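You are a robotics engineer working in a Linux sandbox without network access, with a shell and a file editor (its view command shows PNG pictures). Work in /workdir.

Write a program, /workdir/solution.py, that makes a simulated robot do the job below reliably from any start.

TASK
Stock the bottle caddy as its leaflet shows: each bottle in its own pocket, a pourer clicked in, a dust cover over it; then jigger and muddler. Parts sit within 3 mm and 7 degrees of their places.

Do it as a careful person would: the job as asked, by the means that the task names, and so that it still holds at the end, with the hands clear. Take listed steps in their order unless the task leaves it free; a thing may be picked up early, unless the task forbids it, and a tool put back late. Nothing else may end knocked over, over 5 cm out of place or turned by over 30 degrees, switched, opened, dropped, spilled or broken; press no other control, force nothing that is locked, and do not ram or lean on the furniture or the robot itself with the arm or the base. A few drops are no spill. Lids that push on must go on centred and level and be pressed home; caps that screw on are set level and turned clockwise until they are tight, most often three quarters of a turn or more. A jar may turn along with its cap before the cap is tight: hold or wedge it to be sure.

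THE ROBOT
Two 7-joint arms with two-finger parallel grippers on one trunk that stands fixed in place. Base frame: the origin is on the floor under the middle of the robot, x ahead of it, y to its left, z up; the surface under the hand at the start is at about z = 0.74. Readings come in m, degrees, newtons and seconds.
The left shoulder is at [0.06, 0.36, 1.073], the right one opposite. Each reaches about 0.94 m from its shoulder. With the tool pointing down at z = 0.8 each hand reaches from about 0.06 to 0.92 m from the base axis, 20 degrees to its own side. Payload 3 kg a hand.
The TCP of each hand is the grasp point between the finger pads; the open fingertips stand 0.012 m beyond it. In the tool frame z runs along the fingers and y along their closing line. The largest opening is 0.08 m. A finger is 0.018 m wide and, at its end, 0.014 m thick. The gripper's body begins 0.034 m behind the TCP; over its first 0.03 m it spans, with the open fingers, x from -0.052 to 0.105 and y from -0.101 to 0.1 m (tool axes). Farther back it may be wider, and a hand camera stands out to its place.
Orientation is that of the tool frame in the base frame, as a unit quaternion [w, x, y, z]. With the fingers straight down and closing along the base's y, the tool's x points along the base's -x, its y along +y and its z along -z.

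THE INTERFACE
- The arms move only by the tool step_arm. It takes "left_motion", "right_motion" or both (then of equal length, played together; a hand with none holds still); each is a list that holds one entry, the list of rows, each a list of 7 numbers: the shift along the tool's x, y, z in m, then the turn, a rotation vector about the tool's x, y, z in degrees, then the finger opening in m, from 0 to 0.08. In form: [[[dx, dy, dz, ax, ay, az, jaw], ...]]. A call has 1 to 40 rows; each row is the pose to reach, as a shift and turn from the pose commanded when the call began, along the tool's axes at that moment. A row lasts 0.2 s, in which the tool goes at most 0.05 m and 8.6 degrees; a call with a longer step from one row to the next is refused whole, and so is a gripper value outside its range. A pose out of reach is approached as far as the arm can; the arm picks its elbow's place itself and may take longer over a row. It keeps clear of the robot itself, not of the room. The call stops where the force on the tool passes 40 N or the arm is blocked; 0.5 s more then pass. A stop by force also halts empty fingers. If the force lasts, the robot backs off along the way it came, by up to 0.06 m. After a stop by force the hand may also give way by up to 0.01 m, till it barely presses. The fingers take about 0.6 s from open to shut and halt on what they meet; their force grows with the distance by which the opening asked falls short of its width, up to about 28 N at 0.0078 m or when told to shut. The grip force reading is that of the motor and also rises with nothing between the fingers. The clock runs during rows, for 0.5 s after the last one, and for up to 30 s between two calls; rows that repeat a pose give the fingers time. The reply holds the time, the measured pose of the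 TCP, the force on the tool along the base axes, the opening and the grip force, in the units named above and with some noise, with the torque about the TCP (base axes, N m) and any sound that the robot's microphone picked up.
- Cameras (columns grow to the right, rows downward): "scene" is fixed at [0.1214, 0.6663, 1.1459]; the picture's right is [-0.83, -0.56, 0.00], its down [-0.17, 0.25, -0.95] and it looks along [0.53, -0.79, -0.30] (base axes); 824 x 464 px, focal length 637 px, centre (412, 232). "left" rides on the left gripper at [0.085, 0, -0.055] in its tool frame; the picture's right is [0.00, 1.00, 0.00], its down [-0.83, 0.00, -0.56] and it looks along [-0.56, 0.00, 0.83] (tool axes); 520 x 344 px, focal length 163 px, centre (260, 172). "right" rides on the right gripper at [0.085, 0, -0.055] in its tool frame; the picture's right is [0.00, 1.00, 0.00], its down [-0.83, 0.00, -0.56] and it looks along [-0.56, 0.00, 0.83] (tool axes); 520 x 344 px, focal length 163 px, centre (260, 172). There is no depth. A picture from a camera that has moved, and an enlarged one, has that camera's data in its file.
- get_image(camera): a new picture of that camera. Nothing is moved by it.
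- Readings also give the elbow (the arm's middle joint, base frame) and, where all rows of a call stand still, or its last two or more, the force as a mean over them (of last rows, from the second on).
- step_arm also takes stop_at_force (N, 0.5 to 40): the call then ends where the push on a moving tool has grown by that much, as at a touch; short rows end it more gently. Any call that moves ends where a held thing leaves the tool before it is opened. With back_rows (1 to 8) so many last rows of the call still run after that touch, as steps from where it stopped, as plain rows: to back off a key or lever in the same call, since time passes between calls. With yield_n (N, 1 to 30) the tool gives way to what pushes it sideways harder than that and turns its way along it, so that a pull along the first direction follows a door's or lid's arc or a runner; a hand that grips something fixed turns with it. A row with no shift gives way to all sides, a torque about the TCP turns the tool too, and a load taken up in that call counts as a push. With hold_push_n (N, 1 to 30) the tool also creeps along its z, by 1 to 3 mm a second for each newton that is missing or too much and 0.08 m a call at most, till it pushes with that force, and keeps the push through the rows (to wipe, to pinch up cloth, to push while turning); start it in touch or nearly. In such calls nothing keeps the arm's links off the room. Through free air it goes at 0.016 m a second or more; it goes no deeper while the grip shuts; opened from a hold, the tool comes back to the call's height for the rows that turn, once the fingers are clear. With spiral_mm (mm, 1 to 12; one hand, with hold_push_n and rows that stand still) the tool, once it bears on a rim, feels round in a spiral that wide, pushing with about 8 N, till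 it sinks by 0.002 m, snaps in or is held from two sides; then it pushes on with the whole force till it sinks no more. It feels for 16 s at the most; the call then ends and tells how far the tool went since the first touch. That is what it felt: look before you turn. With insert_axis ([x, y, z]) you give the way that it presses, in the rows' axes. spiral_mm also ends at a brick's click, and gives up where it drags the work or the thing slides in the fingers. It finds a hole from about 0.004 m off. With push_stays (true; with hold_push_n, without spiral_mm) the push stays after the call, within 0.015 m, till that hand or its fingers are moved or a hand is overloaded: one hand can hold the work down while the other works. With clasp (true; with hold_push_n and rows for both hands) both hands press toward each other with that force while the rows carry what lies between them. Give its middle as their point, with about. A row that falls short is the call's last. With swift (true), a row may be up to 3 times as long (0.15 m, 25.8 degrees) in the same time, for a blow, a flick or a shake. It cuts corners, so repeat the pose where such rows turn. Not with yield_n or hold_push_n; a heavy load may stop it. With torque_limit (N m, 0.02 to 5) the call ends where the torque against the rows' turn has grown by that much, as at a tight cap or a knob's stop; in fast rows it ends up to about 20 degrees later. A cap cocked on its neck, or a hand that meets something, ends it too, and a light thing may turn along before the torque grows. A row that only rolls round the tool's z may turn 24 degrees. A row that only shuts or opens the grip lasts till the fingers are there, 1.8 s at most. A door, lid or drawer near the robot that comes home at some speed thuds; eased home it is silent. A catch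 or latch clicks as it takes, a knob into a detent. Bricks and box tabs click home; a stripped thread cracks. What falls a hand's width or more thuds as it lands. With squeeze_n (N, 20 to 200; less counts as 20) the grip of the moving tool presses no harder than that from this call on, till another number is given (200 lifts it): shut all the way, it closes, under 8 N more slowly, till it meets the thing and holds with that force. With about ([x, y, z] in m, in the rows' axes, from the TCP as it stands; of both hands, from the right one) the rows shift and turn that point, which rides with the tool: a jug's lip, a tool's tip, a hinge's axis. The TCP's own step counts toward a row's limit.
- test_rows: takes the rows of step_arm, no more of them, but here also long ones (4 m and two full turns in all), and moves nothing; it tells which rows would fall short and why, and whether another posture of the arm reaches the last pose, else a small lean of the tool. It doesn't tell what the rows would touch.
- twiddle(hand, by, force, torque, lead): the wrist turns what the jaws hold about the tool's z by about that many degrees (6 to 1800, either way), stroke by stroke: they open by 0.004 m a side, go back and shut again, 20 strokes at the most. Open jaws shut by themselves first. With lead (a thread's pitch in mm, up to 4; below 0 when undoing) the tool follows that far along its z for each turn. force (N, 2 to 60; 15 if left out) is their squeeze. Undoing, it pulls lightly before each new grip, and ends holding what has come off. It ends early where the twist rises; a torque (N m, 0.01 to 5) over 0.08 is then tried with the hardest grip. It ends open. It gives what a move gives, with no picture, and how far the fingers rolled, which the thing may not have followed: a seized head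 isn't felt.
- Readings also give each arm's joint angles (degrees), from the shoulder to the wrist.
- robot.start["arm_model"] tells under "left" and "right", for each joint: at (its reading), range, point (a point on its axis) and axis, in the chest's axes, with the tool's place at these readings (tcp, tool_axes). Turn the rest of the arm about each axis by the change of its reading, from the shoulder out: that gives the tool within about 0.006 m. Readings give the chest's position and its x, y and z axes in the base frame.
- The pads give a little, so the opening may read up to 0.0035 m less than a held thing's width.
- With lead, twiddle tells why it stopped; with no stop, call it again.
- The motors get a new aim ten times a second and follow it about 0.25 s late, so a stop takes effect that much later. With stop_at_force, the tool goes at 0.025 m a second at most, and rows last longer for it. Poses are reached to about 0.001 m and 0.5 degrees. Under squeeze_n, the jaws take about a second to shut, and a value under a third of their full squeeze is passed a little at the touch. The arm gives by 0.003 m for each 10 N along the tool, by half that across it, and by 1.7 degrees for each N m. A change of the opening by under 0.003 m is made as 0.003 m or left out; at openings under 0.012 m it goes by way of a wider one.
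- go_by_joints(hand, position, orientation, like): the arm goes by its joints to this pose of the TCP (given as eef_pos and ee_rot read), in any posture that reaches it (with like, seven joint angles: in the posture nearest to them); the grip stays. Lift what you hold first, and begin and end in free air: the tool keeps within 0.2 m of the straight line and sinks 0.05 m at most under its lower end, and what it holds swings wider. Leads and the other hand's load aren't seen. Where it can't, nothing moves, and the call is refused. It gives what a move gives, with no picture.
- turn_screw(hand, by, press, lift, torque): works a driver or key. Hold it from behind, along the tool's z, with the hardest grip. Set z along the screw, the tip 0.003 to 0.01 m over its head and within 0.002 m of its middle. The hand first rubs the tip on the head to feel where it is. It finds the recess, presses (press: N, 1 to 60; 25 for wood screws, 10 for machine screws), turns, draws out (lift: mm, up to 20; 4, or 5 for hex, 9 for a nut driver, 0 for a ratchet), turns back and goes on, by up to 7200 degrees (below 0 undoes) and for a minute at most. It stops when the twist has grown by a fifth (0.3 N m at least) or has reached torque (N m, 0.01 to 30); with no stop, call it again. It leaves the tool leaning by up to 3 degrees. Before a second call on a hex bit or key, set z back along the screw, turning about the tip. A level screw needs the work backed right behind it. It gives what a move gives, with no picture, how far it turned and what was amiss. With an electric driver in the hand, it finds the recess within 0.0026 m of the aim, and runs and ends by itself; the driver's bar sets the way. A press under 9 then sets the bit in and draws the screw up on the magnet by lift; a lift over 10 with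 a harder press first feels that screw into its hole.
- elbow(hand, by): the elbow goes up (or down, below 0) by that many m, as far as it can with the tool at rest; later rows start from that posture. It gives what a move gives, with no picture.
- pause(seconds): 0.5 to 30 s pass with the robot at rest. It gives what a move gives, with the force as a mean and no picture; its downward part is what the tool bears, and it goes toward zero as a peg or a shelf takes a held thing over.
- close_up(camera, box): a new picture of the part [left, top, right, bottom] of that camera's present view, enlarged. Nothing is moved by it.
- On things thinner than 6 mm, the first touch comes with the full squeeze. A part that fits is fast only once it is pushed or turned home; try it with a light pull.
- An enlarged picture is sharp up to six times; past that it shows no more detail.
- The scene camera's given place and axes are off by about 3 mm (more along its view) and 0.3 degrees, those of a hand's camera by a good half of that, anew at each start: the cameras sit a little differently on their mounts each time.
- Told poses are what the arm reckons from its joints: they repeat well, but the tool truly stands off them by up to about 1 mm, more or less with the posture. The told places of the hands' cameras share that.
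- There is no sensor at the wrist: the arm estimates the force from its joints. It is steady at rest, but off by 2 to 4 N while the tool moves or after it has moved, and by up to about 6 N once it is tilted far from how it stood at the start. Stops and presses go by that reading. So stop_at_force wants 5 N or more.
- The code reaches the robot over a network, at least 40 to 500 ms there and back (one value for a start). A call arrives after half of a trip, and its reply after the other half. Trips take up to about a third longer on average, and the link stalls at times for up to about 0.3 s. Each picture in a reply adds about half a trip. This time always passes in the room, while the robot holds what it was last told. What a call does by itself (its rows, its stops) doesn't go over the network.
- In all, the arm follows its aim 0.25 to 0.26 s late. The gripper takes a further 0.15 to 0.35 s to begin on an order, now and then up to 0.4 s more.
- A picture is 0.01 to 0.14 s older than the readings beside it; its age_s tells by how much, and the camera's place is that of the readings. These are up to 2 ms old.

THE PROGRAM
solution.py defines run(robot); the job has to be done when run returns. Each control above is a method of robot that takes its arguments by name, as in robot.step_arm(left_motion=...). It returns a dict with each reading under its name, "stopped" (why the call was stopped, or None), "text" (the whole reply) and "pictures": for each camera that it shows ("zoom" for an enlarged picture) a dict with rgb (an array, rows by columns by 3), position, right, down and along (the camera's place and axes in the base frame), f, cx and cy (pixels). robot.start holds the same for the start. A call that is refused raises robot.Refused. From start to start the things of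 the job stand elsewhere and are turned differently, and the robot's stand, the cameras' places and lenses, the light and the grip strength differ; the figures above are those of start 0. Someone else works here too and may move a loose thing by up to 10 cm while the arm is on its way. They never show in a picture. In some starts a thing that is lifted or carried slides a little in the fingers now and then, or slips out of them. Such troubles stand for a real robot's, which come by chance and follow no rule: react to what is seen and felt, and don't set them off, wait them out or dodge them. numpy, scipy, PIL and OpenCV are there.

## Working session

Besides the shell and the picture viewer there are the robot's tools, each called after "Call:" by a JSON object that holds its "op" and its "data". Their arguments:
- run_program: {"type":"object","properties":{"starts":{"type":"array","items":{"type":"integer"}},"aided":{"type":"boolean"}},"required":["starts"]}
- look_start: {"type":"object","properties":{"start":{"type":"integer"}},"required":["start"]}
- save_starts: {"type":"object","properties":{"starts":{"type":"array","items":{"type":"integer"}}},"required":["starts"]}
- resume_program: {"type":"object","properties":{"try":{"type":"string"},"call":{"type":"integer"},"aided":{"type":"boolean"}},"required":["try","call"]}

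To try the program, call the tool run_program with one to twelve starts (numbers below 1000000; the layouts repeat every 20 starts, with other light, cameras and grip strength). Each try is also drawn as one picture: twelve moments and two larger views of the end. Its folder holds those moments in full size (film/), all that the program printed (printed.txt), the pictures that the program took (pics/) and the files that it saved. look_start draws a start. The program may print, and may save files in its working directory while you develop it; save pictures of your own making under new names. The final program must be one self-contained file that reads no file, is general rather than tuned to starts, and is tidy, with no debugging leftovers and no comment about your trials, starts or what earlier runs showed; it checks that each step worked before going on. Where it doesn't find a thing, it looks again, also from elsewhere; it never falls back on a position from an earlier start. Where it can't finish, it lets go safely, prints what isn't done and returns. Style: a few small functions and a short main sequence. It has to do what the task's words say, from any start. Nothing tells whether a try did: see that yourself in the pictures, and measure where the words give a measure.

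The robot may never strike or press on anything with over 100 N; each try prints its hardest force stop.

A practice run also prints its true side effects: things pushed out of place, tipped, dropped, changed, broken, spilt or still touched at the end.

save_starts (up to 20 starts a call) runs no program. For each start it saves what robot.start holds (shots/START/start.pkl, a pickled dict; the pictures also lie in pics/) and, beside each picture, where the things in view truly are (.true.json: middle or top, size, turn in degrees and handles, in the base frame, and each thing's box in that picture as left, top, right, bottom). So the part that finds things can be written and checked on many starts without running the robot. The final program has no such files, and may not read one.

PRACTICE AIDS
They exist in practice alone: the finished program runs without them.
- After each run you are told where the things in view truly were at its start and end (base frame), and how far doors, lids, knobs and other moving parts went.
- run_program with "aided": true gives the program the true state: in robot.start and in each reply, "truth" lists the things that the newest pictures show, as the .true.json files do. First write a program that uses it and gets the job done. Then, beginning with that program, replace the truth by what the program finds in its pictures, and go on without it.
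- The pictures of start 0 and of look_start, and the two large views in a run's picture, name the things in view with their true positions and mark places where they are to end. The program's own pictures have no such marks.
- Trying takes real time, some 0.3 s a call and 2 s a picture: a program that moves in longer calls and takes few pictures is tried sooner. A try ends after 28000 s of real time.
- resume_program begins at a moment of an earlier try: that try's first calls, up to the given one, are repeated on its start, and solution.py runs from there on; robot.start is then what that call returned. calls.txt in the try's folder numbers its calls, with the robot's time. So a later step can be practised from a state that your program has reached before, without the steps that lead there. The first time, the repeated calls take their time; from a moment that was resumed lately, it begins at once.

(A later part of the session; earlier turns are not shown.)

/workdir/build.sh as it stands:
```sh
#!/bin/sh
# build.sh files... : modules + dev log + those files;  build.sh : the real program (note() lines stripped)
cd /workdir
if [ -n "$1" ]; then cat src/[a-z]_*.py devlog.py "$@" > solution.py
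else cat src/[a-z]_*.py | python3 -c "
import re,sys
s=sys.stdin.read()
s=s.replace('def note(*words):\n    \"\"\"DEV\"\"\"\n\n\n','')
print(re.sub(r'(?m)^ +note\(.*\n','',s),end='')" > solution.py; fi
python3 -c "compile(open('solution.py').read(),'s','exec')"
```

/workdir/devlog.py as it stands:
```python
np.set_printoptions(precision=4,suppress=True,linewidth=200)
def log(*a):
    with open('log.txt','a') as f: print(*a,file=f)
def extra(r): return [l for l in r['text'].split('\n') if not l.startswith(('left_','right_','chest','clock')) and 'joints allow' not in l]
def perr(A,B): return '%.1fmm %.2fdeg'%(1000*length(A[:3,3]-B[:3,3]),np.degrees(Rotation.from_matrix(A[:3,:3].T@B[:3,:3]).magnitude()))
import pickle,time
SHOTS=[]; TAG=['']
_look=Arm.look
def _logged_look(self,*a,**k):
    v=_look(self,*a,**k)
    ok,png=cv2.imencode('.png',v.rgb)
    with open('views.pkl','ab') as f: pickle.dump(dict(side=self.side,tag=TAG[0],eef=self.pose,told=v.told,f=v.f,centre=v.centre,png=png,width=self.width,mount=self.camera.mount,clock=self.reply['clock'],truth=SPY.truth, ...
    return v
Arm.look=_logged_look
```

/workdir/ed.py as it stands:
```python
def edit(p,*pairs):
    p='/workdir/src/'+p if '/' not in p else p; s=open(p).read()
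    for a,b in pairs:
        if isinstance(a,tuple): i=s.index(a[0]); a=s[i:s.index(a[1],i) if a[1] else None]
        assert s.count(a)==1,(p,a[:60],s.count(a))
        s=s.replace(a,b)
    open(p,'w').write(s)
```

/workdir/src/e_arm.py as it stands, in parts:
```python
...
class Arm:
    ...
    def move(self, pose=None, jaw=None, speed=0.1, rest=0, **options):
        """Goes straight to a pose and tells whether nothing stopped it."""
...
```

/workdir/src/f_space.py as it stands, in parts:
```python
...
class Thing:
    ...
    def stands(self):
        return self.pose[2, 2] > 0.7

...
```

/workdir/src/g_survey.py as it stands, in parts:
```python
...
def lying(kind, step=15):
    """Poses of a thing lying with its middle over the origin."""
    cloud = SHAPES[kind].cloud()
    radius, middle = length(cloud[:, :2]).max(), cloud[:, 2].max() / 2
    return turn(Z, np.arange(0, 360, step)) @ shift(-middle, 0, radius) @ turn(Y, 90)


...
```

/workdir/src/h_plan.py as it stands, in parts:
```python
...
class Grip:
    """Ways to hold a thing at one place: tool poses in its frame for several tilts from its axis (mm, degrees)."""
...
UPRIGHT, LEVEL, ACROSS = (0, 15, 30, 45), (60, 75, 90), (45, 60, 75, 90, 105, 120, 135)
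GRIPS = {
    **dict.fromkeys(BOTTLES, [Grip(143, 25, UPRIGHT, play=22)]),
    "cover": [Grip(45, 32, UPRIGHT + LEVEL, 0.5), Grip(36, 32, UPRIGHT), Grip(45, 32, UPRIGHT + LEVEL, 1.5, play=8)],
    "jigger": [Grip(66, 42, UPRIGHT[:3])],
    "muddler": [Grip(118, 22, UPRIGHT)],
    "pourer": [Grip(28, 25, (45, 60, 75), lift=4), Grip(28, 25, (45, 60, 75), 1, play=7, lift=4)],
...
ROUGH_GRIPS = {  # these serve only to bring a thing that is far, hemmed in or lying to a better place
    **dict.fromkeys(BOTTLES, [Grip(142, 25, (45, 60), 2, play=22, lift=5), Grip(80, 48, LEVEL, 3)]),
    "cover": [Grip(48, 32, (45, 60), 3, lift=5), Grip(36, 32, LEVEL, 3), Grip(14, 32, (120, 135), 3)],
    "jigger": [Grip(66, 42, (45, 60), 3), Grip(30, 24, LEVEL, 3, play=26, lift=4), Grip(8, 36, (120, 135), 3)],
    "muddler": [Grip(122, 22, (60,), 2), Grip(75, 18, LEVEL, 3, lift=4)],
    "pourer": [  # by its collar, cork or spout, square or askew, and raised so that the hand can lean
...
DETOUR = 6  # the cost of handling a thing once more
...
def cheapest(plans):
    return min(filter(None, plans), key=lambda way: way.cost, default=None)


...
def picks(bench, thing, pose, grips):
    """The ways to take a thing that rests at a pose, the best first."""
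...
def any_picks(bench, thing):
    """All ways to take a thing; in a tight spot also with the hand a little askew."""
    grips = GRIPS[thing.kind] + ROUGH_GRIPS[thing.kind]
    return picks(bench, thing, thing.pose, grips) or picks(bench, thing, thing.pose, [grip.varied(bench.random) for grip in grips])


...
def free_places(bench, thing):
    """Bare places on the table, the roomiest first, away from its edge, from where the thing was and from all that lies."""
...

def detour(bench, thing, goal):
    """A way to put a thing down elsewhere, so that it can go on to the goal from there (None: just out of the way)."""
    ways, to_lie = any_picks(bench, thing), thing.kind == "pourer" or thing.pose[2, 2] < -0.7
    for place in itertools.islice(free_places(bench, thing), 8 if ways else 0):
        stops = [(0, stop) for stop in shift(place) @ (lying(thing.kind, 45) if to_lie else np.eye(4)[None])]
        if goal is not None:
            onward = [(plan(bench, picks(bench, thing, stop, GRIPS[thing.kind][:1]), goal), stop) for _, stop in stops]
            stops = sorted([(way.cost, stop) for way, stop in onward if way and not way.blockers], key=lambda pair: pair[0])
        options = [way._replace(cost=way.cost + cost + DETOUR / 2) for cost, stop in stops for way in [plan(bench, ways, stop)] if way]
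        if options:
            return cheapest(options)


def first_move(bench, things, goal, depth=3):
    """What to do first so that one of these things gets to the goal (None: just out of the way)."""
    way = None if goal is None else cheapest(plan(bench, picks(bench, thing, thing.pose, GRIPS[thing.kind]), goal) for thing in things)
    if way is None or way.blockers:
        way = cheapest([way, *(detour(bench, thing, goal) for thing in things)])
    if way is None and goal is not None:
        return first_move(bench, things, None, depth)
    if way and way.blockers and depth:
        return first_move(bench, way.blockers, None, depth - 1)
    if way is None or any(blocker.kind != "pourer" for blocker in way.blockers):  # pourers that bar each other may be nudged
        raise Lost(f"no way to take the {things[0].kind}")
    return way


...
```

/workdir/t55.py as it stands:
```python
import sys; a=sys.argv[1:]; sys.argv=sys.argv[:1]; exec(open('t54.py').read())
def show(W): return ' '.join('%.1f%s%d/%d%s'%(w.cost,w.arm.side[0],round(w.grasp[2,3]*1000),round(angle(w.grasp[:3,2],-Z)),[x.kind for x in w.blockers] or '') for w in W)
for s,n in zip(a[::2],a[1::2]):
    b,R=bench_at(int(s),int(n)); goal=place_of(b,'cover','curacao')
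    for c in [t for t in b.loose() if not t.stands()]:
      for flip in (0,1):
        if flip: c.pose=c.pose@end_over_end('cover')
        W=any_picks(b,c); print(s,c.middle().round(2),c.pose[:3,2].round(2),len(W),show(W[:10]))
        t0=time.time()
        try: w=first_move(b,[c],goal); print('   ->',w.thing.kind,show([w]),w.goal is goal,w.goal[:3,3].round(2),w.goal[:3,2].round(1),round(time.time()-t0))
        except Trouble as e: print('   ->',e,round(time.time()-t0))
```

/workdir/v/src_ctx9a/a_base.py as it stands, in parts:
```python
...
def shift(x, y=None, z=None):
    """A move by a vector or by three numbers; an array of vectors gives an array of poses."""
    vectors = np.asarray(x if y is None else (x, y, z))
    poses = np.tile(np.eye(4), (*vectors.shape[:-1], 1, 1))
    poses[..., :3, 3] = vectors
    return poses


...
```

View /workdir/v/a.png

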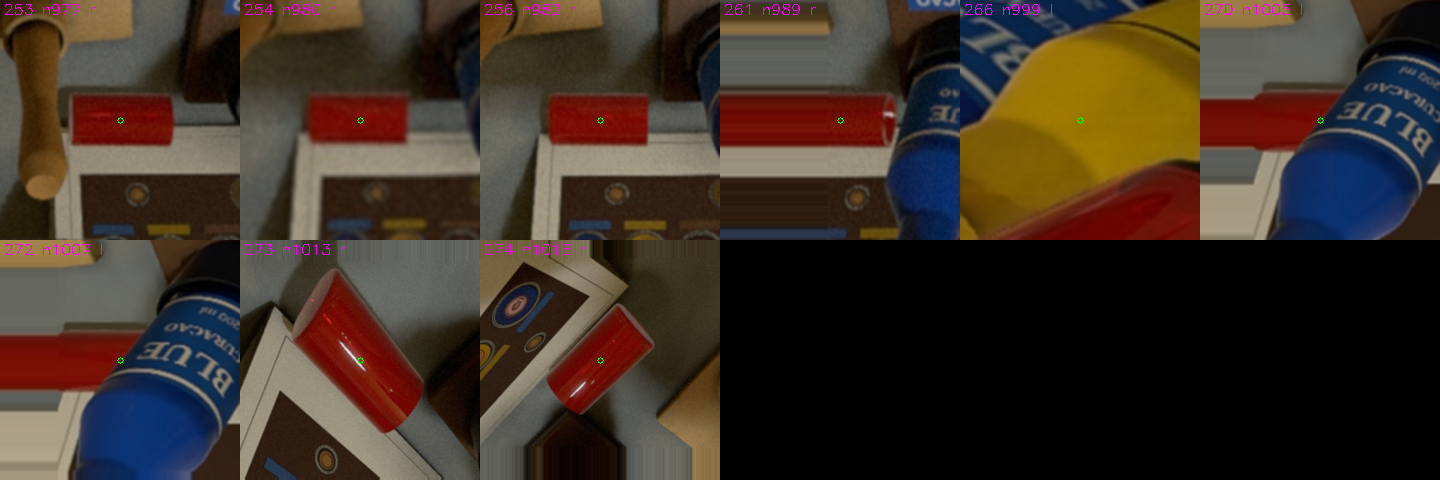

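```bash
cd /workdir && head -8 dev.py | cut -c1-200; sed -i 's/^for s,n in zip(a/exec(open("src\/z_main.py").read())\nfor s,n in zip(a/' t55.py; time python3 t55.py 246 930 244 950 240 1060
```

```text
import glob,sys,time
for f in sorted(glob.glob('/workdir/src/[a-y]_*.py')): exec(compile(open(f).read(),f,'exec'))
from data import truth,named,survey,LEAF
from pic import load
from sheet import sheet
np.set_printoptions(precision=4,suppress=True,linewidth=200)
def overlay(view,items,scale=1,crop=None,gamma=.7):
    im=(255*(view.rgb/255.)**gamma).astype(np.uint8)
lying cover 0.37 [ 0.366 -0.22   0.756] [0.47 0.88 0.  ]
246 [ 0.37 -0.22  0.76] [0.47 0.88 0.  ] 18 3.1l45/75 3.1r45/60 3.3r45/75 3.5l45/60 4.1l45/75 4.1r45/60 4.3r45/75 4.4l45/60 4.8r45/60 5.2r36/60
   -> cover 3.9r45/60 True [ 0.55 -0.21  0.92] [0. 0. 1.] 0
246 [ 0.37 -0.22  0.76] [-0.47 -0.88 -0.  ] 3 7.1r14/120 7.5l14/120 8.8r14/120
   -> no way to take the cover 5
lying cover 0.42 [0.463 0.179 0.757] [-1.    0.02  0.  ]
244 [0.46 0.18 0.76] [-1.    0.02  0.  ] 50 1.1r36/45 1.6r45/45 2.0l36/45 2.0r45/60 2.1r45/60 2.4r45/75 2.4r45/75 2.5l45/60 2.6l45/45 2.6r45/45
   -> cover 2.3r36/45 True [ 0.59 -0.22  0.92] [0. 0. 1.] 0
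244 [0.46 0.18 0.76] [ 1.   -0.02 -0.  ] 53 1.1l36/45 1.6l45/45 1.7r36/45 2.0r45/60 2.0r45/60 2.0l45/60 2.0l45/60 2.4r45/75 2.4r45/75 2.4l45/75
   -> cover 2.5l36/45 True [ 0.59 -0.22  0.92] [0. 0. 1.] 1
lying cover 0.4 [ 0.553 -0.161  0.772] [ 0.98 -0.18  0.  ]
lying cover 0.27 [ 0.677 -0.35   0.757] [ 0.01 -1.    0.  ]
240 [ 0.55 -0.16  0.77] [ 0.98 -0.18  0.  ] 6 7.7l14/120 7.9l14/120 7.9r14/120 8.1l14/135 8.1r14/135 8.4r14/120
   -> no way to take the cover 6
240 [ 0.55 -0.16  0.77] [-0.98  0.18 -0.  ] 40 2.9l36/45 2.9r36/45 2.9l36/30 2.9r36/30 3.2l45/30 3.2r45/30 3.3l45/45 3.3r45/45 3.7l45/60 3.9l45/60
   -> cover 4.1r36/45 True [ 0.63 -0.27  0.92] [0. 0. 1.] 1
240 [ 0.68 -0.35  0.76] [ 0.01 -1.    0.  ] 0 
   -> no way to take the cover 1
240 [ 0.68 -0.35  0.76] [-0.01  1.   -0.  ] 0 
   -> no way to take the cover 1
real	0m20.798s
user	0m20.427s
sys	0m0.333s
```

```bash
cd /workdir && cat > /tmp/e5.py <<'EOF'
from ed import edit
edit('h_plan.py',
('''    "cover": [Grip(48, 32, (45, 60), 3, lift=5), Grip(36, 32, LEVEL, 3), Grip(14, 32, (120, 135), 3)],
''','''    "cover": [Grip(48, 32, (45, 60), 3, lift=5), Grip(36, 32, LEVEL, 3), Grip(14, 32, (120, 135), 3),
              Grip(30, 60, (90,), 6, skew=90)],
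'''),
(('def detour(','def first_move('),'''def stopovers(bench, thing, goal):
    """Sets of poses in which to put a thing down, each with the goal and grips of its next move.

    A fallen thing that can't be stood up at once is laid down so that it can."""
    places, grips = [shift(place) for place in itertools.islice(free_places(bench, thing), 8)], GRIPS[thing.kind]
    for place in places:
        yield place @ (lying("pourer", 45) if thing.kind == "pourer" else np.eye(4)[None]), goal, grips[:1]
    if thing.kind != "pourer" and not thing.stands():
        for place in places:
            yield place @ lying(thing.kind, 45), place, grips + ROUGH_GRIPS[thing.kind]


def detour(bench, thing, goal):
    """A way to put a thing down elsewhere, so that it can go on to the goal from there (None: just out of the way)."""
    ways = any_picks(bench, thing)
    for stops, target, grips in stopovers(bench, thing, goal) if ways else []:
        options = []
        for way in filter(None, (plan(bench, ways, stop) for stop in stops)):
            onward = way._replace(cost=0, blockers=[]) if target is None else plan(bench, picks(bench, thing, way.goal, grips), target)
            if onward and not onward.blockers:
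                options.append(way._replace(cost=way.cost + onward.cost + DETOUR / 2))
        if options:
            return cheapest(options)


'''))
EOF
cp src/h_plan.py /tmp/h_plan_before.py; PYTHONPATH=. python3 /tmp/e5.py; time python3 t55.py 246 930 240 1060
```

```text
lying cover 0.37 [ 0.366 -0.22   0.756] [0.47 0.88 0.  ]
246 [ 0.37 -0.22  0.76] [0.47 0.88 0.  ] 20 3.1l45/75 3.1r45/60 3.3r45/75 3.5l45/60 4.1l45/75 4.1r45/60 4.3r45/75 4.4l45/60 4.8r45/60 5.2r36/60
   -> cover 3.9r45/60 True [ 0.55 -0.21  0.92] [0. 0. 1.] 0
246 [ 0.37 -0.22  0.76] [-0.47 -0.88 -0.  ] 5 7.1r14/120 7.5l14/120 8.8r14/120 9.9r30/90 9.9r30/90
   -> cover 11.8r14/120 False [0.49 0.17 0.76] [-1.  0.  0.] 5
lying cover 0.4 [ 0.553 -0.161  0.772] [ 0.98 -0.18  0.  ]
lying cover 0.27 [ 0.677 -0.35   0.757] [ 0.01 -1.    0.  ]
240 [ 0.55 -0.16  0.77] [ 0.98 -0.18  0.  ] 6 7.7l14/120 7.9l14/120 7.9r14/120 8.1l14/135 8.1r14/135 8.4r14/120
   -> cover 13.5l14/120 False [0.66 0.12 0.76] [-1.  0.  0.] 6
240 [ 0.55 -0.16  0.77] [-0.98  0.18 -0.  ] 40 2.9l36/45 2.9r36/45 2.9l36/30 2.9r36/30 3.2l45/30 3.2r45/30 3.3l45/45 3.3r45/45 3.7l45/60 3.9l45/60
   -> cover 4.1r36/45 True [ 0.63 -0.27  0.92] [0. 0. 1.] 1
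240 [ 0.68 -0.35  0.76] [ 0.01 -1.    0.  ] 0 
   -> no way to take the cover 1
240 [ 0.68 -0.35  0.76] [-0.01  1.   -0.  ] 0 
   -> no way to take the cover 1
real	0m17.165s
user	0m16.839s
sys	0m0.312s
```

```bash
cd /workdir; ./build.sh devrun.py
```

```text
(no output)
```

Call:
{"op": "run_program", "data": {"starts": [261,263,265,267,268,273], "aided": true}}

```text
start 261: the program ran to its end; ended at 1521 s after 724 calls; force stops 0; side effects: none; picture: runs/036_start261/film.png
truly, at the start (base frame, m): bottle caddy middle [0.792, -0.16, 0.765], turned -90.0 degrees; white rum bottle middle [0.925, 0.165, 0.82], turned -104.0 degrees; dust cover middle [0.662, -0.06, 0.77], turned 165.0 degrees; cacao liqueur bottle middle [0.724, 0.059, 0.82], turned -50.0 degrees; dust cover middle [0.677, -0.147, 0.77], turned 56.0 degrees; banana liqueur bottle middle [0.595, 0.128, 0.82], turned -84.0 degrees; dust cover middle [0.627, -0.413, 0.77], turned 4.0 degrees; blue curacao bottle middle [0.62, 0.054, 0.82], turned 180.0 degrees; dust cover middle [0.598, -0.16, 0.77], turned -88.0 degrees; brass jigger middle [0.611, -0.326, 0.777], turned 26.0 degrees; beech muddler middle [0.851, -0.435, 0.817], turned -88.0 degrees; pourer middle [0.872, -0.529, 0.752], turned 85.0 degrees; pourer middle [0.664, -0.501, 0.752], turned -56.0 degrees; pourer middle [0.942, -0.412, 0.752], turned -158.0 degrees; pourer middle [0.684, -0.289, 0.752], turned -109.0 degrees; cream charger middle [0.66, 0.28, 0.782], turned -90.0 degrees
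truly, at the end (base frame, m): bottle caddy middle [0.792, -0.16, 0.765], turned -90.0 degrees; white rum bottle middle [0.83, -0.049, 0.836], turned -149.0 degrees; dust cover middle [0.83, -0.124, 0.946], turned 135.0 degrees; cacao liqueur bottle middle [0.83, -0.124, 0.836], turned -4.0 degrees; dust cover middle [0.83, -0.196, 0.946], turned 101.0 degrees; banana liqueur bottle middle [0.83, -0.197, 0.836], turned -85.0 degrees; dust cover middle [0.83, -0.271, 0.946], turned -11.0 degrees; blue curacao bottle middle [0.831, -0.271, 0.836], turned -61.0 degrees; dust cover middle [0.83, -0.049, 0.946], turned -89.0 degrees; brass jigger middle [0.747, -0.085, 0.793], turned 33.0 degrees; beech muddler middle [0.747, -0.234, 0.824], turned -87.0 degrees; pourer middle [0.83, -0.197, 0.931], turned -90.0 degrees; pourer middle [0.83, -0.049, 0.931], turned -89.0 degrees; pourer middle [0.831, -0.271, 0.931], turned -88.0 degrees; pourer middle [0.83, -0.124, 0.931], turned -90.0 degrees

start 263: the program ran to its end; ended at 1574 s after 907 calls; force stops 0; side effects: bc cover is still touched; picture: runs/036_start263/film.png
truly, at the start (base frame, m): bottle caddy middle [0.655, -0.107, 0.765], turned -91.0 degrees; white rum bottle middle [0.434, 0.075, 0.82], turned -137.0 degrees; dust cover middle [0.434, -0.339, 0.77], turned 152.0 degrees; cacao liqueur bottle middle [0.554, 0.102, 0.82], turned -93.0 degrees; dust cover middle [0.476, -0.202, 0.77], turned -38.0 degrees; banana liqueur bottle middle [0.667, 0.17, 0.82], turned -61.0 degrees; dust cover middle [0.42, -0.206, 0.77], turned -102.0 degrees; blue curacao bottle middle [0.513, -0.077, 0.82], turned 135.0 degrees; dust cover middle [0.759, -0.418, 0.77], turned 80.0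 degrees; brass jigger middle [0.517, 0.196, 0.777], turned 156.0 degrees; beech muddler middle [0.63, -0.376, 0.817], turned -81.0 degrees; pourer middle [0.63, -0.436, 0.762], turned 113.0 degrees; pourer middle [0.423, -0.266, 0.752], turned 36.0 degrees; pourer middle [0.532, -0.484, 0.752], turned -177.0 degrees; pourer middle [0.531, -0.231, 0.752], turned 108.0 degrees; pourer drying block middle [0.571, -0.386, 0.76], turned -81.0 degrees
truly, at the end (base frame, m): bottle caddy middle [0.655, -0.107, 0.765], turned -91.0 degrees; white rum bottle middle [0.696, 0.003, 0.836], turned -139.0 degrees; dust cover middle [0.692, -0.145, 0.946], turned 18.0 degrees; cacao liqueur bottle middle [0.694, -0.071, 0.836], turned -34.0 degrees; dust cover middle [0.696, 0.003, 0.946], turned -38.0 degrees; banana liqueur bottle middle [0.692, -0.145, 0.836], turned 48.0 degrees; dust cover middle [0.694, -0.072, 0.946], turned 93.0 degrees; blue curacao bottle middle [0.69, -0.219, 0.836], turned 134.0 degrees; dust cover middle [0.688, -0.22, 1.064], turned 133.0 degrees; brass jigger middle [0.517, 0.196, 0.777], turned 156.0 degrees; beech muddler middle [0.63, -0.376, 0.817], turned -81.0 degrees; pourer middle [0.69, -0.219, 0.931], turned -90.0 degrees; pourer middle [0.694, -0.071, 0.931], turned -90.0 degrees; pourer middle [0.692, -0.145, 0.931], turned -91.0 degrees; pourer middle [0.696, 0.003, 0.931], turned -91.0 degrees; caddy leaflet middle [0.844, -0.11, 0.873], turned -90.0 degrees
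Stopped: no way to put down the cover. Not done: cover for the curacao, jigger, muddler.
Not done: bringing the hands clear.

start 265: the program ran to its end; ended at 1361 s after 775 calls; force stops 0; side effects: none; picture: runs/036_start265/film.png
truly, at the start (base frame, m): bottle caddy middle [0.533, -0.132, 0.765], turned -98.0 degrees; white rum bottle middle [0.393, 0.228, 0.82], turned 32.0 degrees; dust cover middle [0.392, -0.179, 0.77], turned 119.0 degrees; cacao liqueur bottle middle [0.396, 0.125, 0.82], turned 49.0 degrees; dust cover middle [0.358, -0.344, 0.77], turned -142.0 degrees; banana liqueur bottle middle [0.655, 0.212, 0.82], turned 125.0 degrees; dust cover middle [0.457, -0.474, 0.77], turned -26.0 degrees; blue curacao bottle middle [0.363, 0.024, 0.82], turned 147.0 degrees; dust cover middle [0.353, -0.476, 0.77], turned 104.0 degrees; brass jigger middle [0.508, 0.142, 0.777], turned -59.0 degrees; beech muddler middle [0.583, -0.371, 0.817], turned -86.0 degrees; pourer middle [0.319, -0.211, 0.752], turned -82.0 degrees; pourer middle [0.396, -0.407, 0.753], turned -167.0 degrees; pourer middle [0.637, -0.43, 0.752], turned 110.0 degrees; pourer middle [0.537, -0.479, 0.752], turned 179.0 degrees; pourer drying block middle [0.523, -0.375, 0.76], turned -86.0 degrees
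truly, at the end (base frame, m): bottle caddy middle [0.533, -0.132, 0.765], turned -98.0 degrees; white rum bottle middle [0.586, -0.027, 0.836], turned 23.0 degrees; dust cover middle [0.577, -0.1, 0.946], turned 58.0 degrees; cacao liqueur bottle middle [0.576, -0.101, 0.836], turned 102.0 degrees; dust cover middle [0.566, -0.174, 0.946], turned 158.0 degrees; banana liqueur bottle middle [0.566, -0.174, 0.836], turned -3.0 degrees; dust cover middle [0.586, -0.027, 0.946], turned -159.0 degrees; blue curacao bottle middle [0.557, -0.247, 0.836], turned -145.0 degrees; dust cover middle [0.557, -0.247, 0.946], turned 15.0 degrees; brass jigger middle [0.497, -0.053, 0.793], turned -67.0 degrees; beech muddler middle [0.478, -0.2, 0.824], turned -139.0 degrees; pourer middle [0.576, -0.101, 0.931], turned -98.0 degrees; pourer middle [0.586, -0.027, 0.931], turned -97.0 degrees; pourer middle [0.566, -0.174, 0.931], turned -97.0 degrees; pourer middle [0.557, -0.247, 0.931], turned -98.0 degrees; charger sleeve middle [0.4, 0.42, 0.77], turned -90.0 degrees

start 267: the program ran to its end; ended at 1871 s after 865 calls; force stops 0; side effects: none; picture: runs/036_start267/film.png
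truly, at the start (base frame, m): bottle caddy middle [0.745, -0.096, 0.765], turned -87.0 degrees; white rum bottle middle [0.771, 0.13, 0.82], turned 67.0 degrees; dust cover middle [0.622, -0.034, 0.77], turned 75.0 degrees; cacao liqueur bottle middle [0.587, -0.101, 0.82], turned -65.0 degrees; dust cover middle [0.615, -0.468, 0.77], turned -98.0 degrees; banana liqueur bottle middle [0.585, 0.071, 0.82], turned 58.0 degrees; dust cover middle [0.519, -0.345, 0.77], turned 27.0 degrees; blue curacao bottle middle [0.871, 0.237, 0.82], turned -4.0 degrees; dust cover middle [0.513, -0.276, 0.77], turned -33.0 degrees; brass jigger middle [0.602, -0.266, 0.777], turned 142.0 degrees; beech muddler middle [0.759, -0.372, 0.817], turned -88.0 degrees; pourer middle [0.823, -0.485, 0.753], turned -61.0 degrees; pourer middle [0.872, -0.37, 0.752], turned -148.0 degrees; pourer middle [0.529, -0.463, 0.752], turned -71.0 degrees; pourer middle [0.765, -0.479, 0.753], turned 123.0 degrees; caddy leaflet middle [0.944, -0.11, 0.873], turned -90.0 degrees
truly, at the end (base frame, m): bottle caddy middle [0.745, -0.096, 0.765], turned -87.0 degrees; white rum bottle middle [0.778, 0.017, 0.836], turned 10.0 degrees; dust cover middle [0.778, 0.017, 0.946], turned 45.0 degrees; cacao liqueur bottle middle [0.781, -0.058, 0.836], turned 70.0 degrees; dust cover middle [0.788, -0.205, 0.946], turned 127.0 degrees; banana liqueur bottle middle [0.785, -0.131, 0.836], turned 123.0 degrees; dust cover middle [0.781, -0.058, 0.946], turned -33.0 degrees; blue curacao bottle middle [0.788, -0.205, 0.836], turned 14.0 degrees; dust cover middle [0.785, -0.132, 0.946], turned 131.0 degrees; brass jigger middle [0.696, -0.024, 0.793], turned 145.0 degrees; beech muddler middle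 [0.702, -0.172, 0.824], turned -100.0 degrees; pourer middle [0.785, -0.131, 0.931], turned -85.0 degrees; pourer middle [0.781, -0.058, 0.931], turned -88.0 degrees; pourer middle [0.778, 0.017, 0.931], turned -88.0 degrees; pourer middle [0.788, -0.205, 0.931], turned -87.0 degrees

start 268: the program ran to its end; ended at 1782 s after 993 calls; force stops 0; side effects: none; picture: runs/036_start268/film.png
truly, at the start (base frame, m): bottle caddy middle [0.803, -0.162, 0.765], turned -89.0 degrees; white rum bottle middle [0.968, 0.2, 0.82], turned -168.0 degrees; dust cover middle [0.67, -0.026, 0.77], turned 104.0 degrees; cacao liqueur bottle middle [0.709, 0.193, 0.82], turned -52.0 degrees; dust cover middle [0.639, -0.392, 0.77], turned -2.0 degrees; banana liqueur bottle middle [0.661, -0.138, 0.82], turned 10.0 degrees; dust cover middle [0.656, -0.511, 0.77], turned 76.0 degrees; blue curacao bottle middle [0.726, 0.054, 0.82], turned -152.0 degrees; dust cover middle [0.932, -0.444, 0.77], turned -141.0 degrees; brass jigger middle [0.607, 0.111, 0.777], turned -164.0 degrees; beech muddler middle [0.825, -0.41, 0.817], turned -97.0 degrees; pourer middle [0.625, -0.228, 0.752], turned 92.0 degrees; pourer middle [0.657, -0.483, 0.752], turned -95.0 degrees; pourer middle [0.836, -0.366, 0.762], turned -149.0 degrees; pourer middle [0.808, -0.513, 0.752], turned 66.0 degrees; red nozzle middle [0.64, 0.51, 0.751], turned -90.0 degrees
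truly, at the end (base frame, m): bottle caddy middle [0.803, -0.162, 0.765], turned -89.0 degrees; white rum bottle middle [0.84, -0.051, 0.836], turned 73.0 degrees; dust cover middle [0.839, -0.051, 0.946], turned 119.0 degrees; cacao liqueur bottle middle [0.842, -0.124, 0.836], turned -112.0 degrees; dust cover middle [0.841, -0.124, 0.946], turned 28.0 degrees; banana liqueur bottle middle [0.842, -0.199, 0.836], turned 6.0 degrees; dust cover middle [0.843, -0.198, 0.946], turned -180.0 degrees; blue curacao bottle middle [0.843, -0.273, 0.836], turned -108.0 degrees; dust cover middle [0.843, -0.272, 0.946], turned -111.0 degrees; brass jigger middle [0.758, -0.088, 0.793], turned -164.0 degrees; beech muddler middle [0.76, -0.237, 0.824], turned -36.0 degrees; pourer middle [0.84, -0.051, 0.931], turned -88.0 degrees; pourer middle [0.842, -0.199, 0.931], turned -88.0 degrees; pourer middle [0.843, -0.273, 0.931], turned -88.0 degrees; pourer middle [0.842, -0.124, 0.931], turned -88.0 degrees

start 273: the program ran to its end; ended at 1274 s after 725 calls; force stops 0; side effects: none; picture: runs/036_start273/film.png
truly, at the start (base frame, m): bottle caddy middle [0.683, -0.107, 0.765], turned -91.0 degrees; white rum bottle middle [0.617, 0.175, 0.82], turned 14.0 degrees; dust cover middle [0.563, -0.183, 0.77], turned 177.0 degrees; cacao liqueur bottle middle [0.53, 0.18, 0.82], turned -92.0 degrees; dust cover middle [0.542, -0.03, 0.77], turned -179.0 degrees; banana liqueur bottle middle [0.819, 0.202, 0.82], turned -37.0 degrees; dust cover middle [0.537, -0.424, 0.77], turned -144.0 degrees; blue curacao bottle middle [0.534, -0.108, 0.82], turned 22.0 degrees; dust cover middle [0.626, -0.483, 0.77], turned -54.0 degrees; brass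 jigger middle [0.538, 0.055, 0.777], turned -29.0 degrees; beech muddler middle [0.748, -0.346, 0.817], turned -90.0 degrees; pourer middle [0.462, -0.244, 0.752], turned -49.0 degrees; pourer middle [0.602, -0.294, 0.754], turned -135.0 degrees; pourer middle [0.782, -0.427, 0.75], turned -28.0 degrees; pourer middle [0.463, -0.411, 0.752], turned 88.0 degrees; pourer drying block middle [0.688, -0.346, 0.76], turned -90.0 degrees
truly, at the end (base frame, m): bottle caddy middle [0.683, -0.107, 0.765], turned -91.0 degrees; white rum bottle middle [0.725, 0.003, 0.836], turned -106.0 degrees; dust cover middle [0.725, 0.003, 0.946], turned -138.0 degrees; cacao liqueur bottle middle [0.723, -0.071, 0.836], turned -93.0 degrees; dust cover middle [0.724, -0.071, 0.946], turned -180.0 degrees; banana liqueur bottle middle [0.721, -0.145, 0.836], turned -83.0 degrees; dust cover middle [0.721, -0.145, 0.946], turned -99.0 degrees; blue curacao bottle middle [0.72, -0.219, 0.836], turned 21.0 degrees; dust cover middle [0.72, -0.219, 0.946], turned 66.0 degrees; brass jigger middle [0.641, -0.032, 0.793], turned -34.0 degrees; beech muddler middle [0.636, -0.18, 0.824], turned -136.0 degrees; pourer middle [0.725, 0.003, 0.931], turned -90.0 degrees; pourer middle [0.723, -0.071, 0.931], turned -90.0 degrees; pourer middle [0.72, -0.219, 0.931], turned -91.0 degrees
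```

```bash
cd /workdir && python3 sum.py > o1.txt; wc o1.txt; cut -c1-300 o1.txt | head -100
```

```text
  67 1037 6440 o1.txt
265: cuR0 ruR0 caR0 baL0 poR15,r0,r0* (covw32)L0
     MOVED 281 dust cover [ 0.403 -0.264 0.77 ] by 86 tilt 0
     spot 0.20 e[-10.0 85.3 -0.3] tilt0.0/0 poR45,r0,r0* (pouw25++)R21 poL30,r0,r0* (covw32)R0
     MOVED 510 dust cover [0.581 0.211 0.77 ] by 433 tilt 0 (pouw39++)R30 poR15,r0,r0* coR0 coR15 coR30 coR45 jiR15 muR0
     END calls 775 clock 1361.3 real 1374 MB 538
263: ?po13x/24/ ruR0 cuR0 caR0 baR15 poR30,r0,r0* (pouw39)R15 poL30
     recaddy 0.14 e[-0.2 0.7 -0.0] tilt0.0/0,r0,r0* (pouw39)R15
     ! 383 step_arm stopped in row 8 (right hand): the arm was blocked (forearm on something outside); the commanded pose is now the measured one
     trouble 383 Trouble('the right arm was stopped on its way: stopped in row 8 (right hand): the arm was blocked (forearm on something outside); the commanded pose is now the measured one')
     ! 399 step_arm stopped in row 5 (right hand): the arm was blocked (forearm on something outside); the commanded pose is now the measured one
     trouble 399 Trouble('the right arm was stopped on its way: stopped in row 5 (right hand): the arm was blocked (forearm on something outside); the commanded pose is now the measured one')
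     ! 402 step_arm stopped in row 2 (right hand): the arm was blocked (forearm on something outside); the commanded pose is now the measured one
     trouble 402 Trouble('the right arm was stopped on its way: stopped in row 2 (right hand): the arm was blocked (forearm on something outside); the commanded pose is now the measured one')
     ! 405 step_arm stopped in row 3 (right hand): the arm was blocked (forearm on something outside); the commanded pose is now the measured one
     trouble 405 Trouble('the right arm was stopped on its way: stopped in row 3 (right hand): the arm was blocked (forearm on something outside); the commanded pose is now the measured one')
     ! 408 step_arm stopped in row 2 (right hand): the arm was blocked (forearm on something outside); the commanded pose is now the measured one
     trouble 408 Trouble('the right arm was stopped on its way: stopped in row 2 (right hand): the arm was blocked (forearm on something outside); the commanded pose is now the measured one')
     ! 411 step_arm stopped in row 3 (right hand): the arm was blocked (forearm on something outside); the commanded pose is now the measured one
     trouble 411 Trouble('the right arm was stopped on its way: stopped in row 3 (right hand): the arm was blocked (forearm on something outside); the commanded pose is now the measured one')
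     ! 414 step_arm stopped in row 2 (right hand): the arm was blocked (forearm on something outside); the commanded pose is now the measured one
     trouble 414 Trouble('the right arm was stopped on its way: stopped in row 2 (right hand): the arm was blocked (forearm on something outside); the commanded pose is now the measured one')
     ! 417 step_arm stopped in row 2 (right hand): the arm was blocked (forearm on something outside); the commanded pose is now the measured one
     trouble 417 Trouble('the right arm was stopped on its way: stopped in row 2 (right hand): the arm was blocked (forearm on something outside); the commanded pose is now the measured one')
     ! 421 go_by_joints stopped (right hand): the arm was blocked; the commanded pose is now the measured one
     trouble 421 Trouble('the right arm was stopped on its way: stopped (right hand): the arm was blocked; the commanded pose is now the measured one')
     ! 426 go_by_joints stopped (right hand): the arm was blocked; the commanded pose is now the measured one
     trouble 426 Trouble('the right arm was stopped on its way: stopped (right hand): the arm was blocked; the commanded pose is now the measured one') (pouw39+)R45
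     lower 2.8 F [-3. -4. 4.] poL15
     recaddy 0.14 e[0.0 1.3 0.0] tilt0.0/0,r0,r0* (pouw9)R15 poR30,r0,r0* coR0 SLIP4
     MOVED 704 dust cover [ 0.721 -0.37 0.759] by 62 tilt 93 ?co3x/28x/ coL0 coL15 coR15 coR15
     lower 52.5 F [-2. 1. -1.] stop
     lower 52.1 F [-4. -2. 1.] stop
     load 0.30 e[-0.0 -0.3 1.3] tilt6.1/174 slid [-1.3 -0.2 -0. ] [-0. 6.3 0. ]
     lower 52.9 F [-2. 2. 0.] stop
     trouble 893 Trouble('no way to put down the cover')
     trouble 894 Trouble('no way to put down the cover')
     trouble 895 Trouble('no way to put down the cover')
     trouble 896 Trouble('no way to put down the cover')
     trouble 897 Trouble('no way to put down the cover')
     trouble 898 Trouble('no way to put down the cover')
     trouble 899 Trouble('no way to put down the cover')
     trouble 900 Trouble('no way to put down the cover')
     trouble 901 Trouble('no way to put down the cover')
     trouble 902 Trouble('no way to put down the cover')
     trouble 903 Trouble('no way to put down the cover')
     trouble 904 Trouble('no way to put down the cover')
     END calls 907 clock 1574.4 real 1595 MB 551
261: baR15 cuR0 caR15 ruL45 poR15,r30,r45* poR30,r15,r30* (mudw22)R30
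     MOVED 365 beech muddler [0.771 0.103 0.808] by 544 tilt 0 (pouw39)R15 poR45,r15,r0* (pouw19)R22 poR15,r0,r0* coR30 coR15 coR15 coR15 jiR15 muR30
     END calls 724 clock 1520.7 real 1478 MB 549
268: ?po32/32/ baR15 caR30 cuR15 (rumw25)L60
     MOVED 194 white rum bottle [0.834 0.141 0.82 ] by 146 tilt 0 ruL45 poR45,r30,r45,r45* (covw32)R30
     MOVED 352 dust cover [0.733 0.102 0.77 ] by 143 tilt 0 (pouw25)R15 poR45,r30,r30* (pouw39)R15 poR30
     lower 12.3 F [-1. -0. 1.] stop
     lower 12.3 F [-1. 1. 0.] stop
     lower 12.4 F [-1. -2. 2.] stop
     trouble 536 Trouble('the pourer does not go into its place') poR15
     recaddy 0.14 e[-0.6 0.1 0.0] tilt0.0/0,r15,r45,r15,r30* (mudw22)R30
     MOVED 731 beech muddler [0.811 0.062 0.808] by 472 tilt 0 (pouw29)R0 poR30,r15,r0* coR30 coR15 coR15 coR30 jiR15 muR45
     END calls 993 clock 1781.8 real 1867 MB 545
273: caR0 cuR0 ruL0 baL15 poR45,r0,r0* poR15,r0,r0* (pouw25)R1 poL30,r0,r0* (pouw29)R15 ?po27/26/ poL15,r0,r0* coL0 coR0 coR0 coR15 jiR15 muR0
     END calls 725 clock 1274.3 real 1299 MB 548
267: ?po27/28/ ?po25/25/ baR0 caR15 ruL15 (curw25)L15
     MOVED 201 blue curacao bottle [0.78 0.193 0.82 ] by 101 tilt 0 cuR45 poR45,r15,l15* (pouw19)R0
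     lower 3.0 F [-2. -1. 7.] poL31,r0,r0* (mudw22)R30
     MOVED 448 beech muddler [0.761 0.171 0.808] by 543 tilt 0 (pouw39)R15 (pouw39)L30 poR45,r0,r0* (pouw39+)R1 poL15,r0,r0* coL15 coR15 coR0 coR0 jiR15 muL15
     END calls 865 clock 1870.4 real 1818 MB 546
```

```bash
cd /workdir; grep -n -A14 "^#36[0-9]\|^#37[0-9]" runs/036_start263/log.txt | cut -c1-200 | head -40; echo ....; grep -A22 "^#8[4-9][0-9]" runs/036_start263/log.txt | cut -c1-160 | tail -32 | head -22; echo ....; grep -B16 -A14 "trouble 536" runs/036_start268/log.txt | cut -c1-160; sed -n '368,428p' runs/036_start263/calls.txt | awk '{printf "%s:%s:%s ", $1, $2, substr($4,1,1)}'
```

```text
76:#368 t639 SHIFT>0.67,0.13 pourer [ 0.494 -0.486] right cost13.2 w39 tilt15
77-    spot 0.24 e[-1.5 0.2 1.3] tilt90.0/90 yaw3/-177
78-    closed 36.6/39
79-  ! 383 step_arm stopped in row 8 (right hand): the arm was blocked (forearm on something outside); the commanded pose is now the measured one
80-trouble 383 Trouble('the right arm was stopped on its way: stopped in row 8 (right hand): the arm was blocked (forearm on something outside); the commanded pose is now the measured one')
81-    spot 0.24 e[-1.8 0.4 0.7] tilt90.0/90 yaw-177/93
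82-  ! 399 step_arm stopped in row 5 (right hand): the arm was blocked (forearm on something outside); the commanded pose is now the measured one
83-trouble 399 Trouble('the right arm was stopped on its way: stopped in row 5 (right hand): the arm was blocked (forearm on something outside); the commanded pose is now the measured one')
84-  ! 402 step_arm stopped in row 2 (right hand): the arm was blocked (forearm on something outside); the commanded pose is now the measured one
85-trouble 402 Trouble('the right arm was stopped on its way: stopped in row 2 (right hand): the arm was blocked (forearm on something outside); the commanded pose is now the measured one')
86-  ! 405 step_arm stopped in row 3 (right hand): the arm was blocked (forearm on something outside); the commanded pose is now the measured one
87-trouble 405 Trouble('the right arm was stopped on its way: stopped in row 3 (right hand): the arm was blocked (forearm on something outside); the commanded pose is now the measured one')
88-  ! 408 step_arm stopped in row 2 (right hand): the arm was blocked (forearm on something outside); the commanded pose is now the measured one
89-trouble 408 Trouble('the right arm was stopped on its way: stopped in row 2 (right hand): the arm was blocked (forearm on something outside); the commanded pose is now the measured one')
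90-  ! 411 step_arm stopped in row 3 (right hand): the arm was blocked (forearm on something outside); the commanded pose is now the measured one
....
#849 t1478 STOCK cover [ 0.712 -0.358] right cost4.8 w32 tilt15
    spot 0.47 e[0.3 -1.1 0.5] tilt90.0/90
    closed 31.6/32
    load 0.42 e[0.1 -0.8 1.0] tilt0.2/180 slid [ 0.5 -0.4  0.5] [-0.  0. -0.]
    recaddy 0.00 e[-0.3 -0.0 -0.0] tilt0.0/0
    lower 52.5 F [-2.  1. -1.] stop
    load 0.37 e[0.4 0.4 0.4] tilt0.3/177 slid [-0.2  0.2 -0.1] [-0. -0.  0.]
    recaddy 0.00 e[0.7 0.7 -0.0] tilt0.0/0
    lower 52.1 F [-4. -2.  1.] stop
    load 0.30 e[-0.0 -0.3 1.3] tilt6.1/174 slid [-1.3 -0.2 -0. ] [-0.   6.3  0. ]
    recaddy 0.00 e[0.7 0.6 -0.0] tilt0.0/0
    lower 52.9 F [-2.  2.  0.] stop
trouble 893 Trouble('no way to put down the cover')
trouble 894 Trouble('no way to put down the cover')
trouble 895 Trouble('no way to put down the cover')
trouble 896 Trouble('no way to put down the cover')
trouble 897 Trouble('no way to put down the cover')
trouble 898 Trouble('no way to put down the cover')
trouble 899 Trouble('no way to put down the cover')
trouble 900 Trouble('no way to put down the cover')
trouble 901 Trouble('no way to put down the cover')
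trouble 902 Trouble('no way to put down the cover')
....
#465 t828 SHIFT>0.60,-0.24 pourer [ 0.694 -0.486] right cost10.3 w39 tilt15
    spot 0.23 e[0.7 0.1 -0.1] tilt90.1/90 yaw-7/86
    closed 36.2/39
    spot 0.28 e[0.3 -0.0 -0.0] tilt90.0/90 yaw-1/-91
#495 t922 STOCK pourer [ 0.596 -0.236] right cost2.9 w25 tilt30
    spot 0.31 e[0.7 0.6 -0.2] tilt90.0/90 yaw180/-91
    closed 23.8/25
    load 0.25 e[-0.8 0.1 1.0] tilt0.2/0 yaw45/42 slid [-0.4  0.5 -0.5] [-0.  0. -0.]
    recaddy 0.26 e[2.6 0.3 -0.0] tilt0.0/0
    lower 12.3 F [-1. -0.  1.] stop
    load 0.25 e[-0.4 -0.4 0.5] tilt0.3/1 yaw45/42 slid [-0.1  0.  -0.1] [0. 0. 0.]
    recaddy 0.24 e[2.7 1.7 -0.0] tilt0.0/0
    lower 12.3 F [-1.  1.  0.] stop
    load 0.26 e[-0.1 -0.5 1.0] tilt0.2/1 yaw45/42 slid [-0.2 -0.  -0.2] [ 0. -0. -0.]
    recaddy 0.24 e[2.9 1.6 -0.0] tilt0.0/0
    lower 12.4 F [-1. -2.  2.] stop
trouble 536 Trouble('the pourer does not go into its place')
    spot 0.29 e[0.6 0.3 -0.4] tilt90.0/90 yaw-0/90
  see caddy 0.17 [ 0.803 -0.165] MB 545
  see leaflet 0.23 [ 0.899 -0.147] MB 545
  see other leaflet 0.43 [0.898 0.553] MB 545
  see block 0.32 [ 0.766 -0.403] MB 545
#597 t1069 STOCK pourer [ 0.596 -0.237] right cost6.0 w25 tilt15
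    spot 0.37 e[-0.8 -0.5 0.4] tilt90.0/90 yaw-0/90
    closed 23.8/25
    load 0.27 e[-0.6 -0.8 -1.9] tilt0.3/0 yaw-0/2 slid [-0.3  0.4 -0.3] [0. 0. 0.]
    recaddy 0.14 e[-0.6 0.1 0.0] tilt0.0/0
    spout 0.30 e[-0.3 -0.1 1.9] tilt0.0/0 yaw1/0
    pinch right 15.0 -90.4 -79.1
    closed 7.8/8
    spout 0.31 e[-0.3 -0.1 1.2] tilt0.0/0 yaw-81/-79
368:639.4:c 369:648.7:s 370:651.3:g 371:653.1:g 372:654.5:s 373:657.0:s 374:658.2:p 375:658.4:c 376:661.9:s 377:663.1:p 378:663.3:c 379:664.9:s 380:667.8:s 381:669.4:s 382:671.5:s 383:675.3:s 384:677.0:p 385:679.2:s 386:680.5:g 387:682.0:s 388:686.9:s 389:689.9:s 390:691.1:s 391:692.4:s 392:694.1:s 393:698.8:p 394:699.0:c 395:702.5:s 396:703.7:p 397:703.9:c 398:706.3:p 399:708.9:s 400:710.6:p 401:712.2:p 402:714.8:s 403:716.5:p 404:718.1:p 405:720.0:s 406:721.7:p 407:723.4:p 408:725.9:s 409:727.6:p 410:729.3:p 411:731.2:s 412:732.9:p 413:734.5:p 414:737.0:s 415:738.7:p 416:740.4:p 417:742.2:s 418:743.9:p 419:745.6:p 420:747.7:s 421:749.9:g 422:751.5:p 423:753.2:p 424:754.8:s 425:755.7:s 426:757.6:g 427:759.3:p 428:761.0:p 
```

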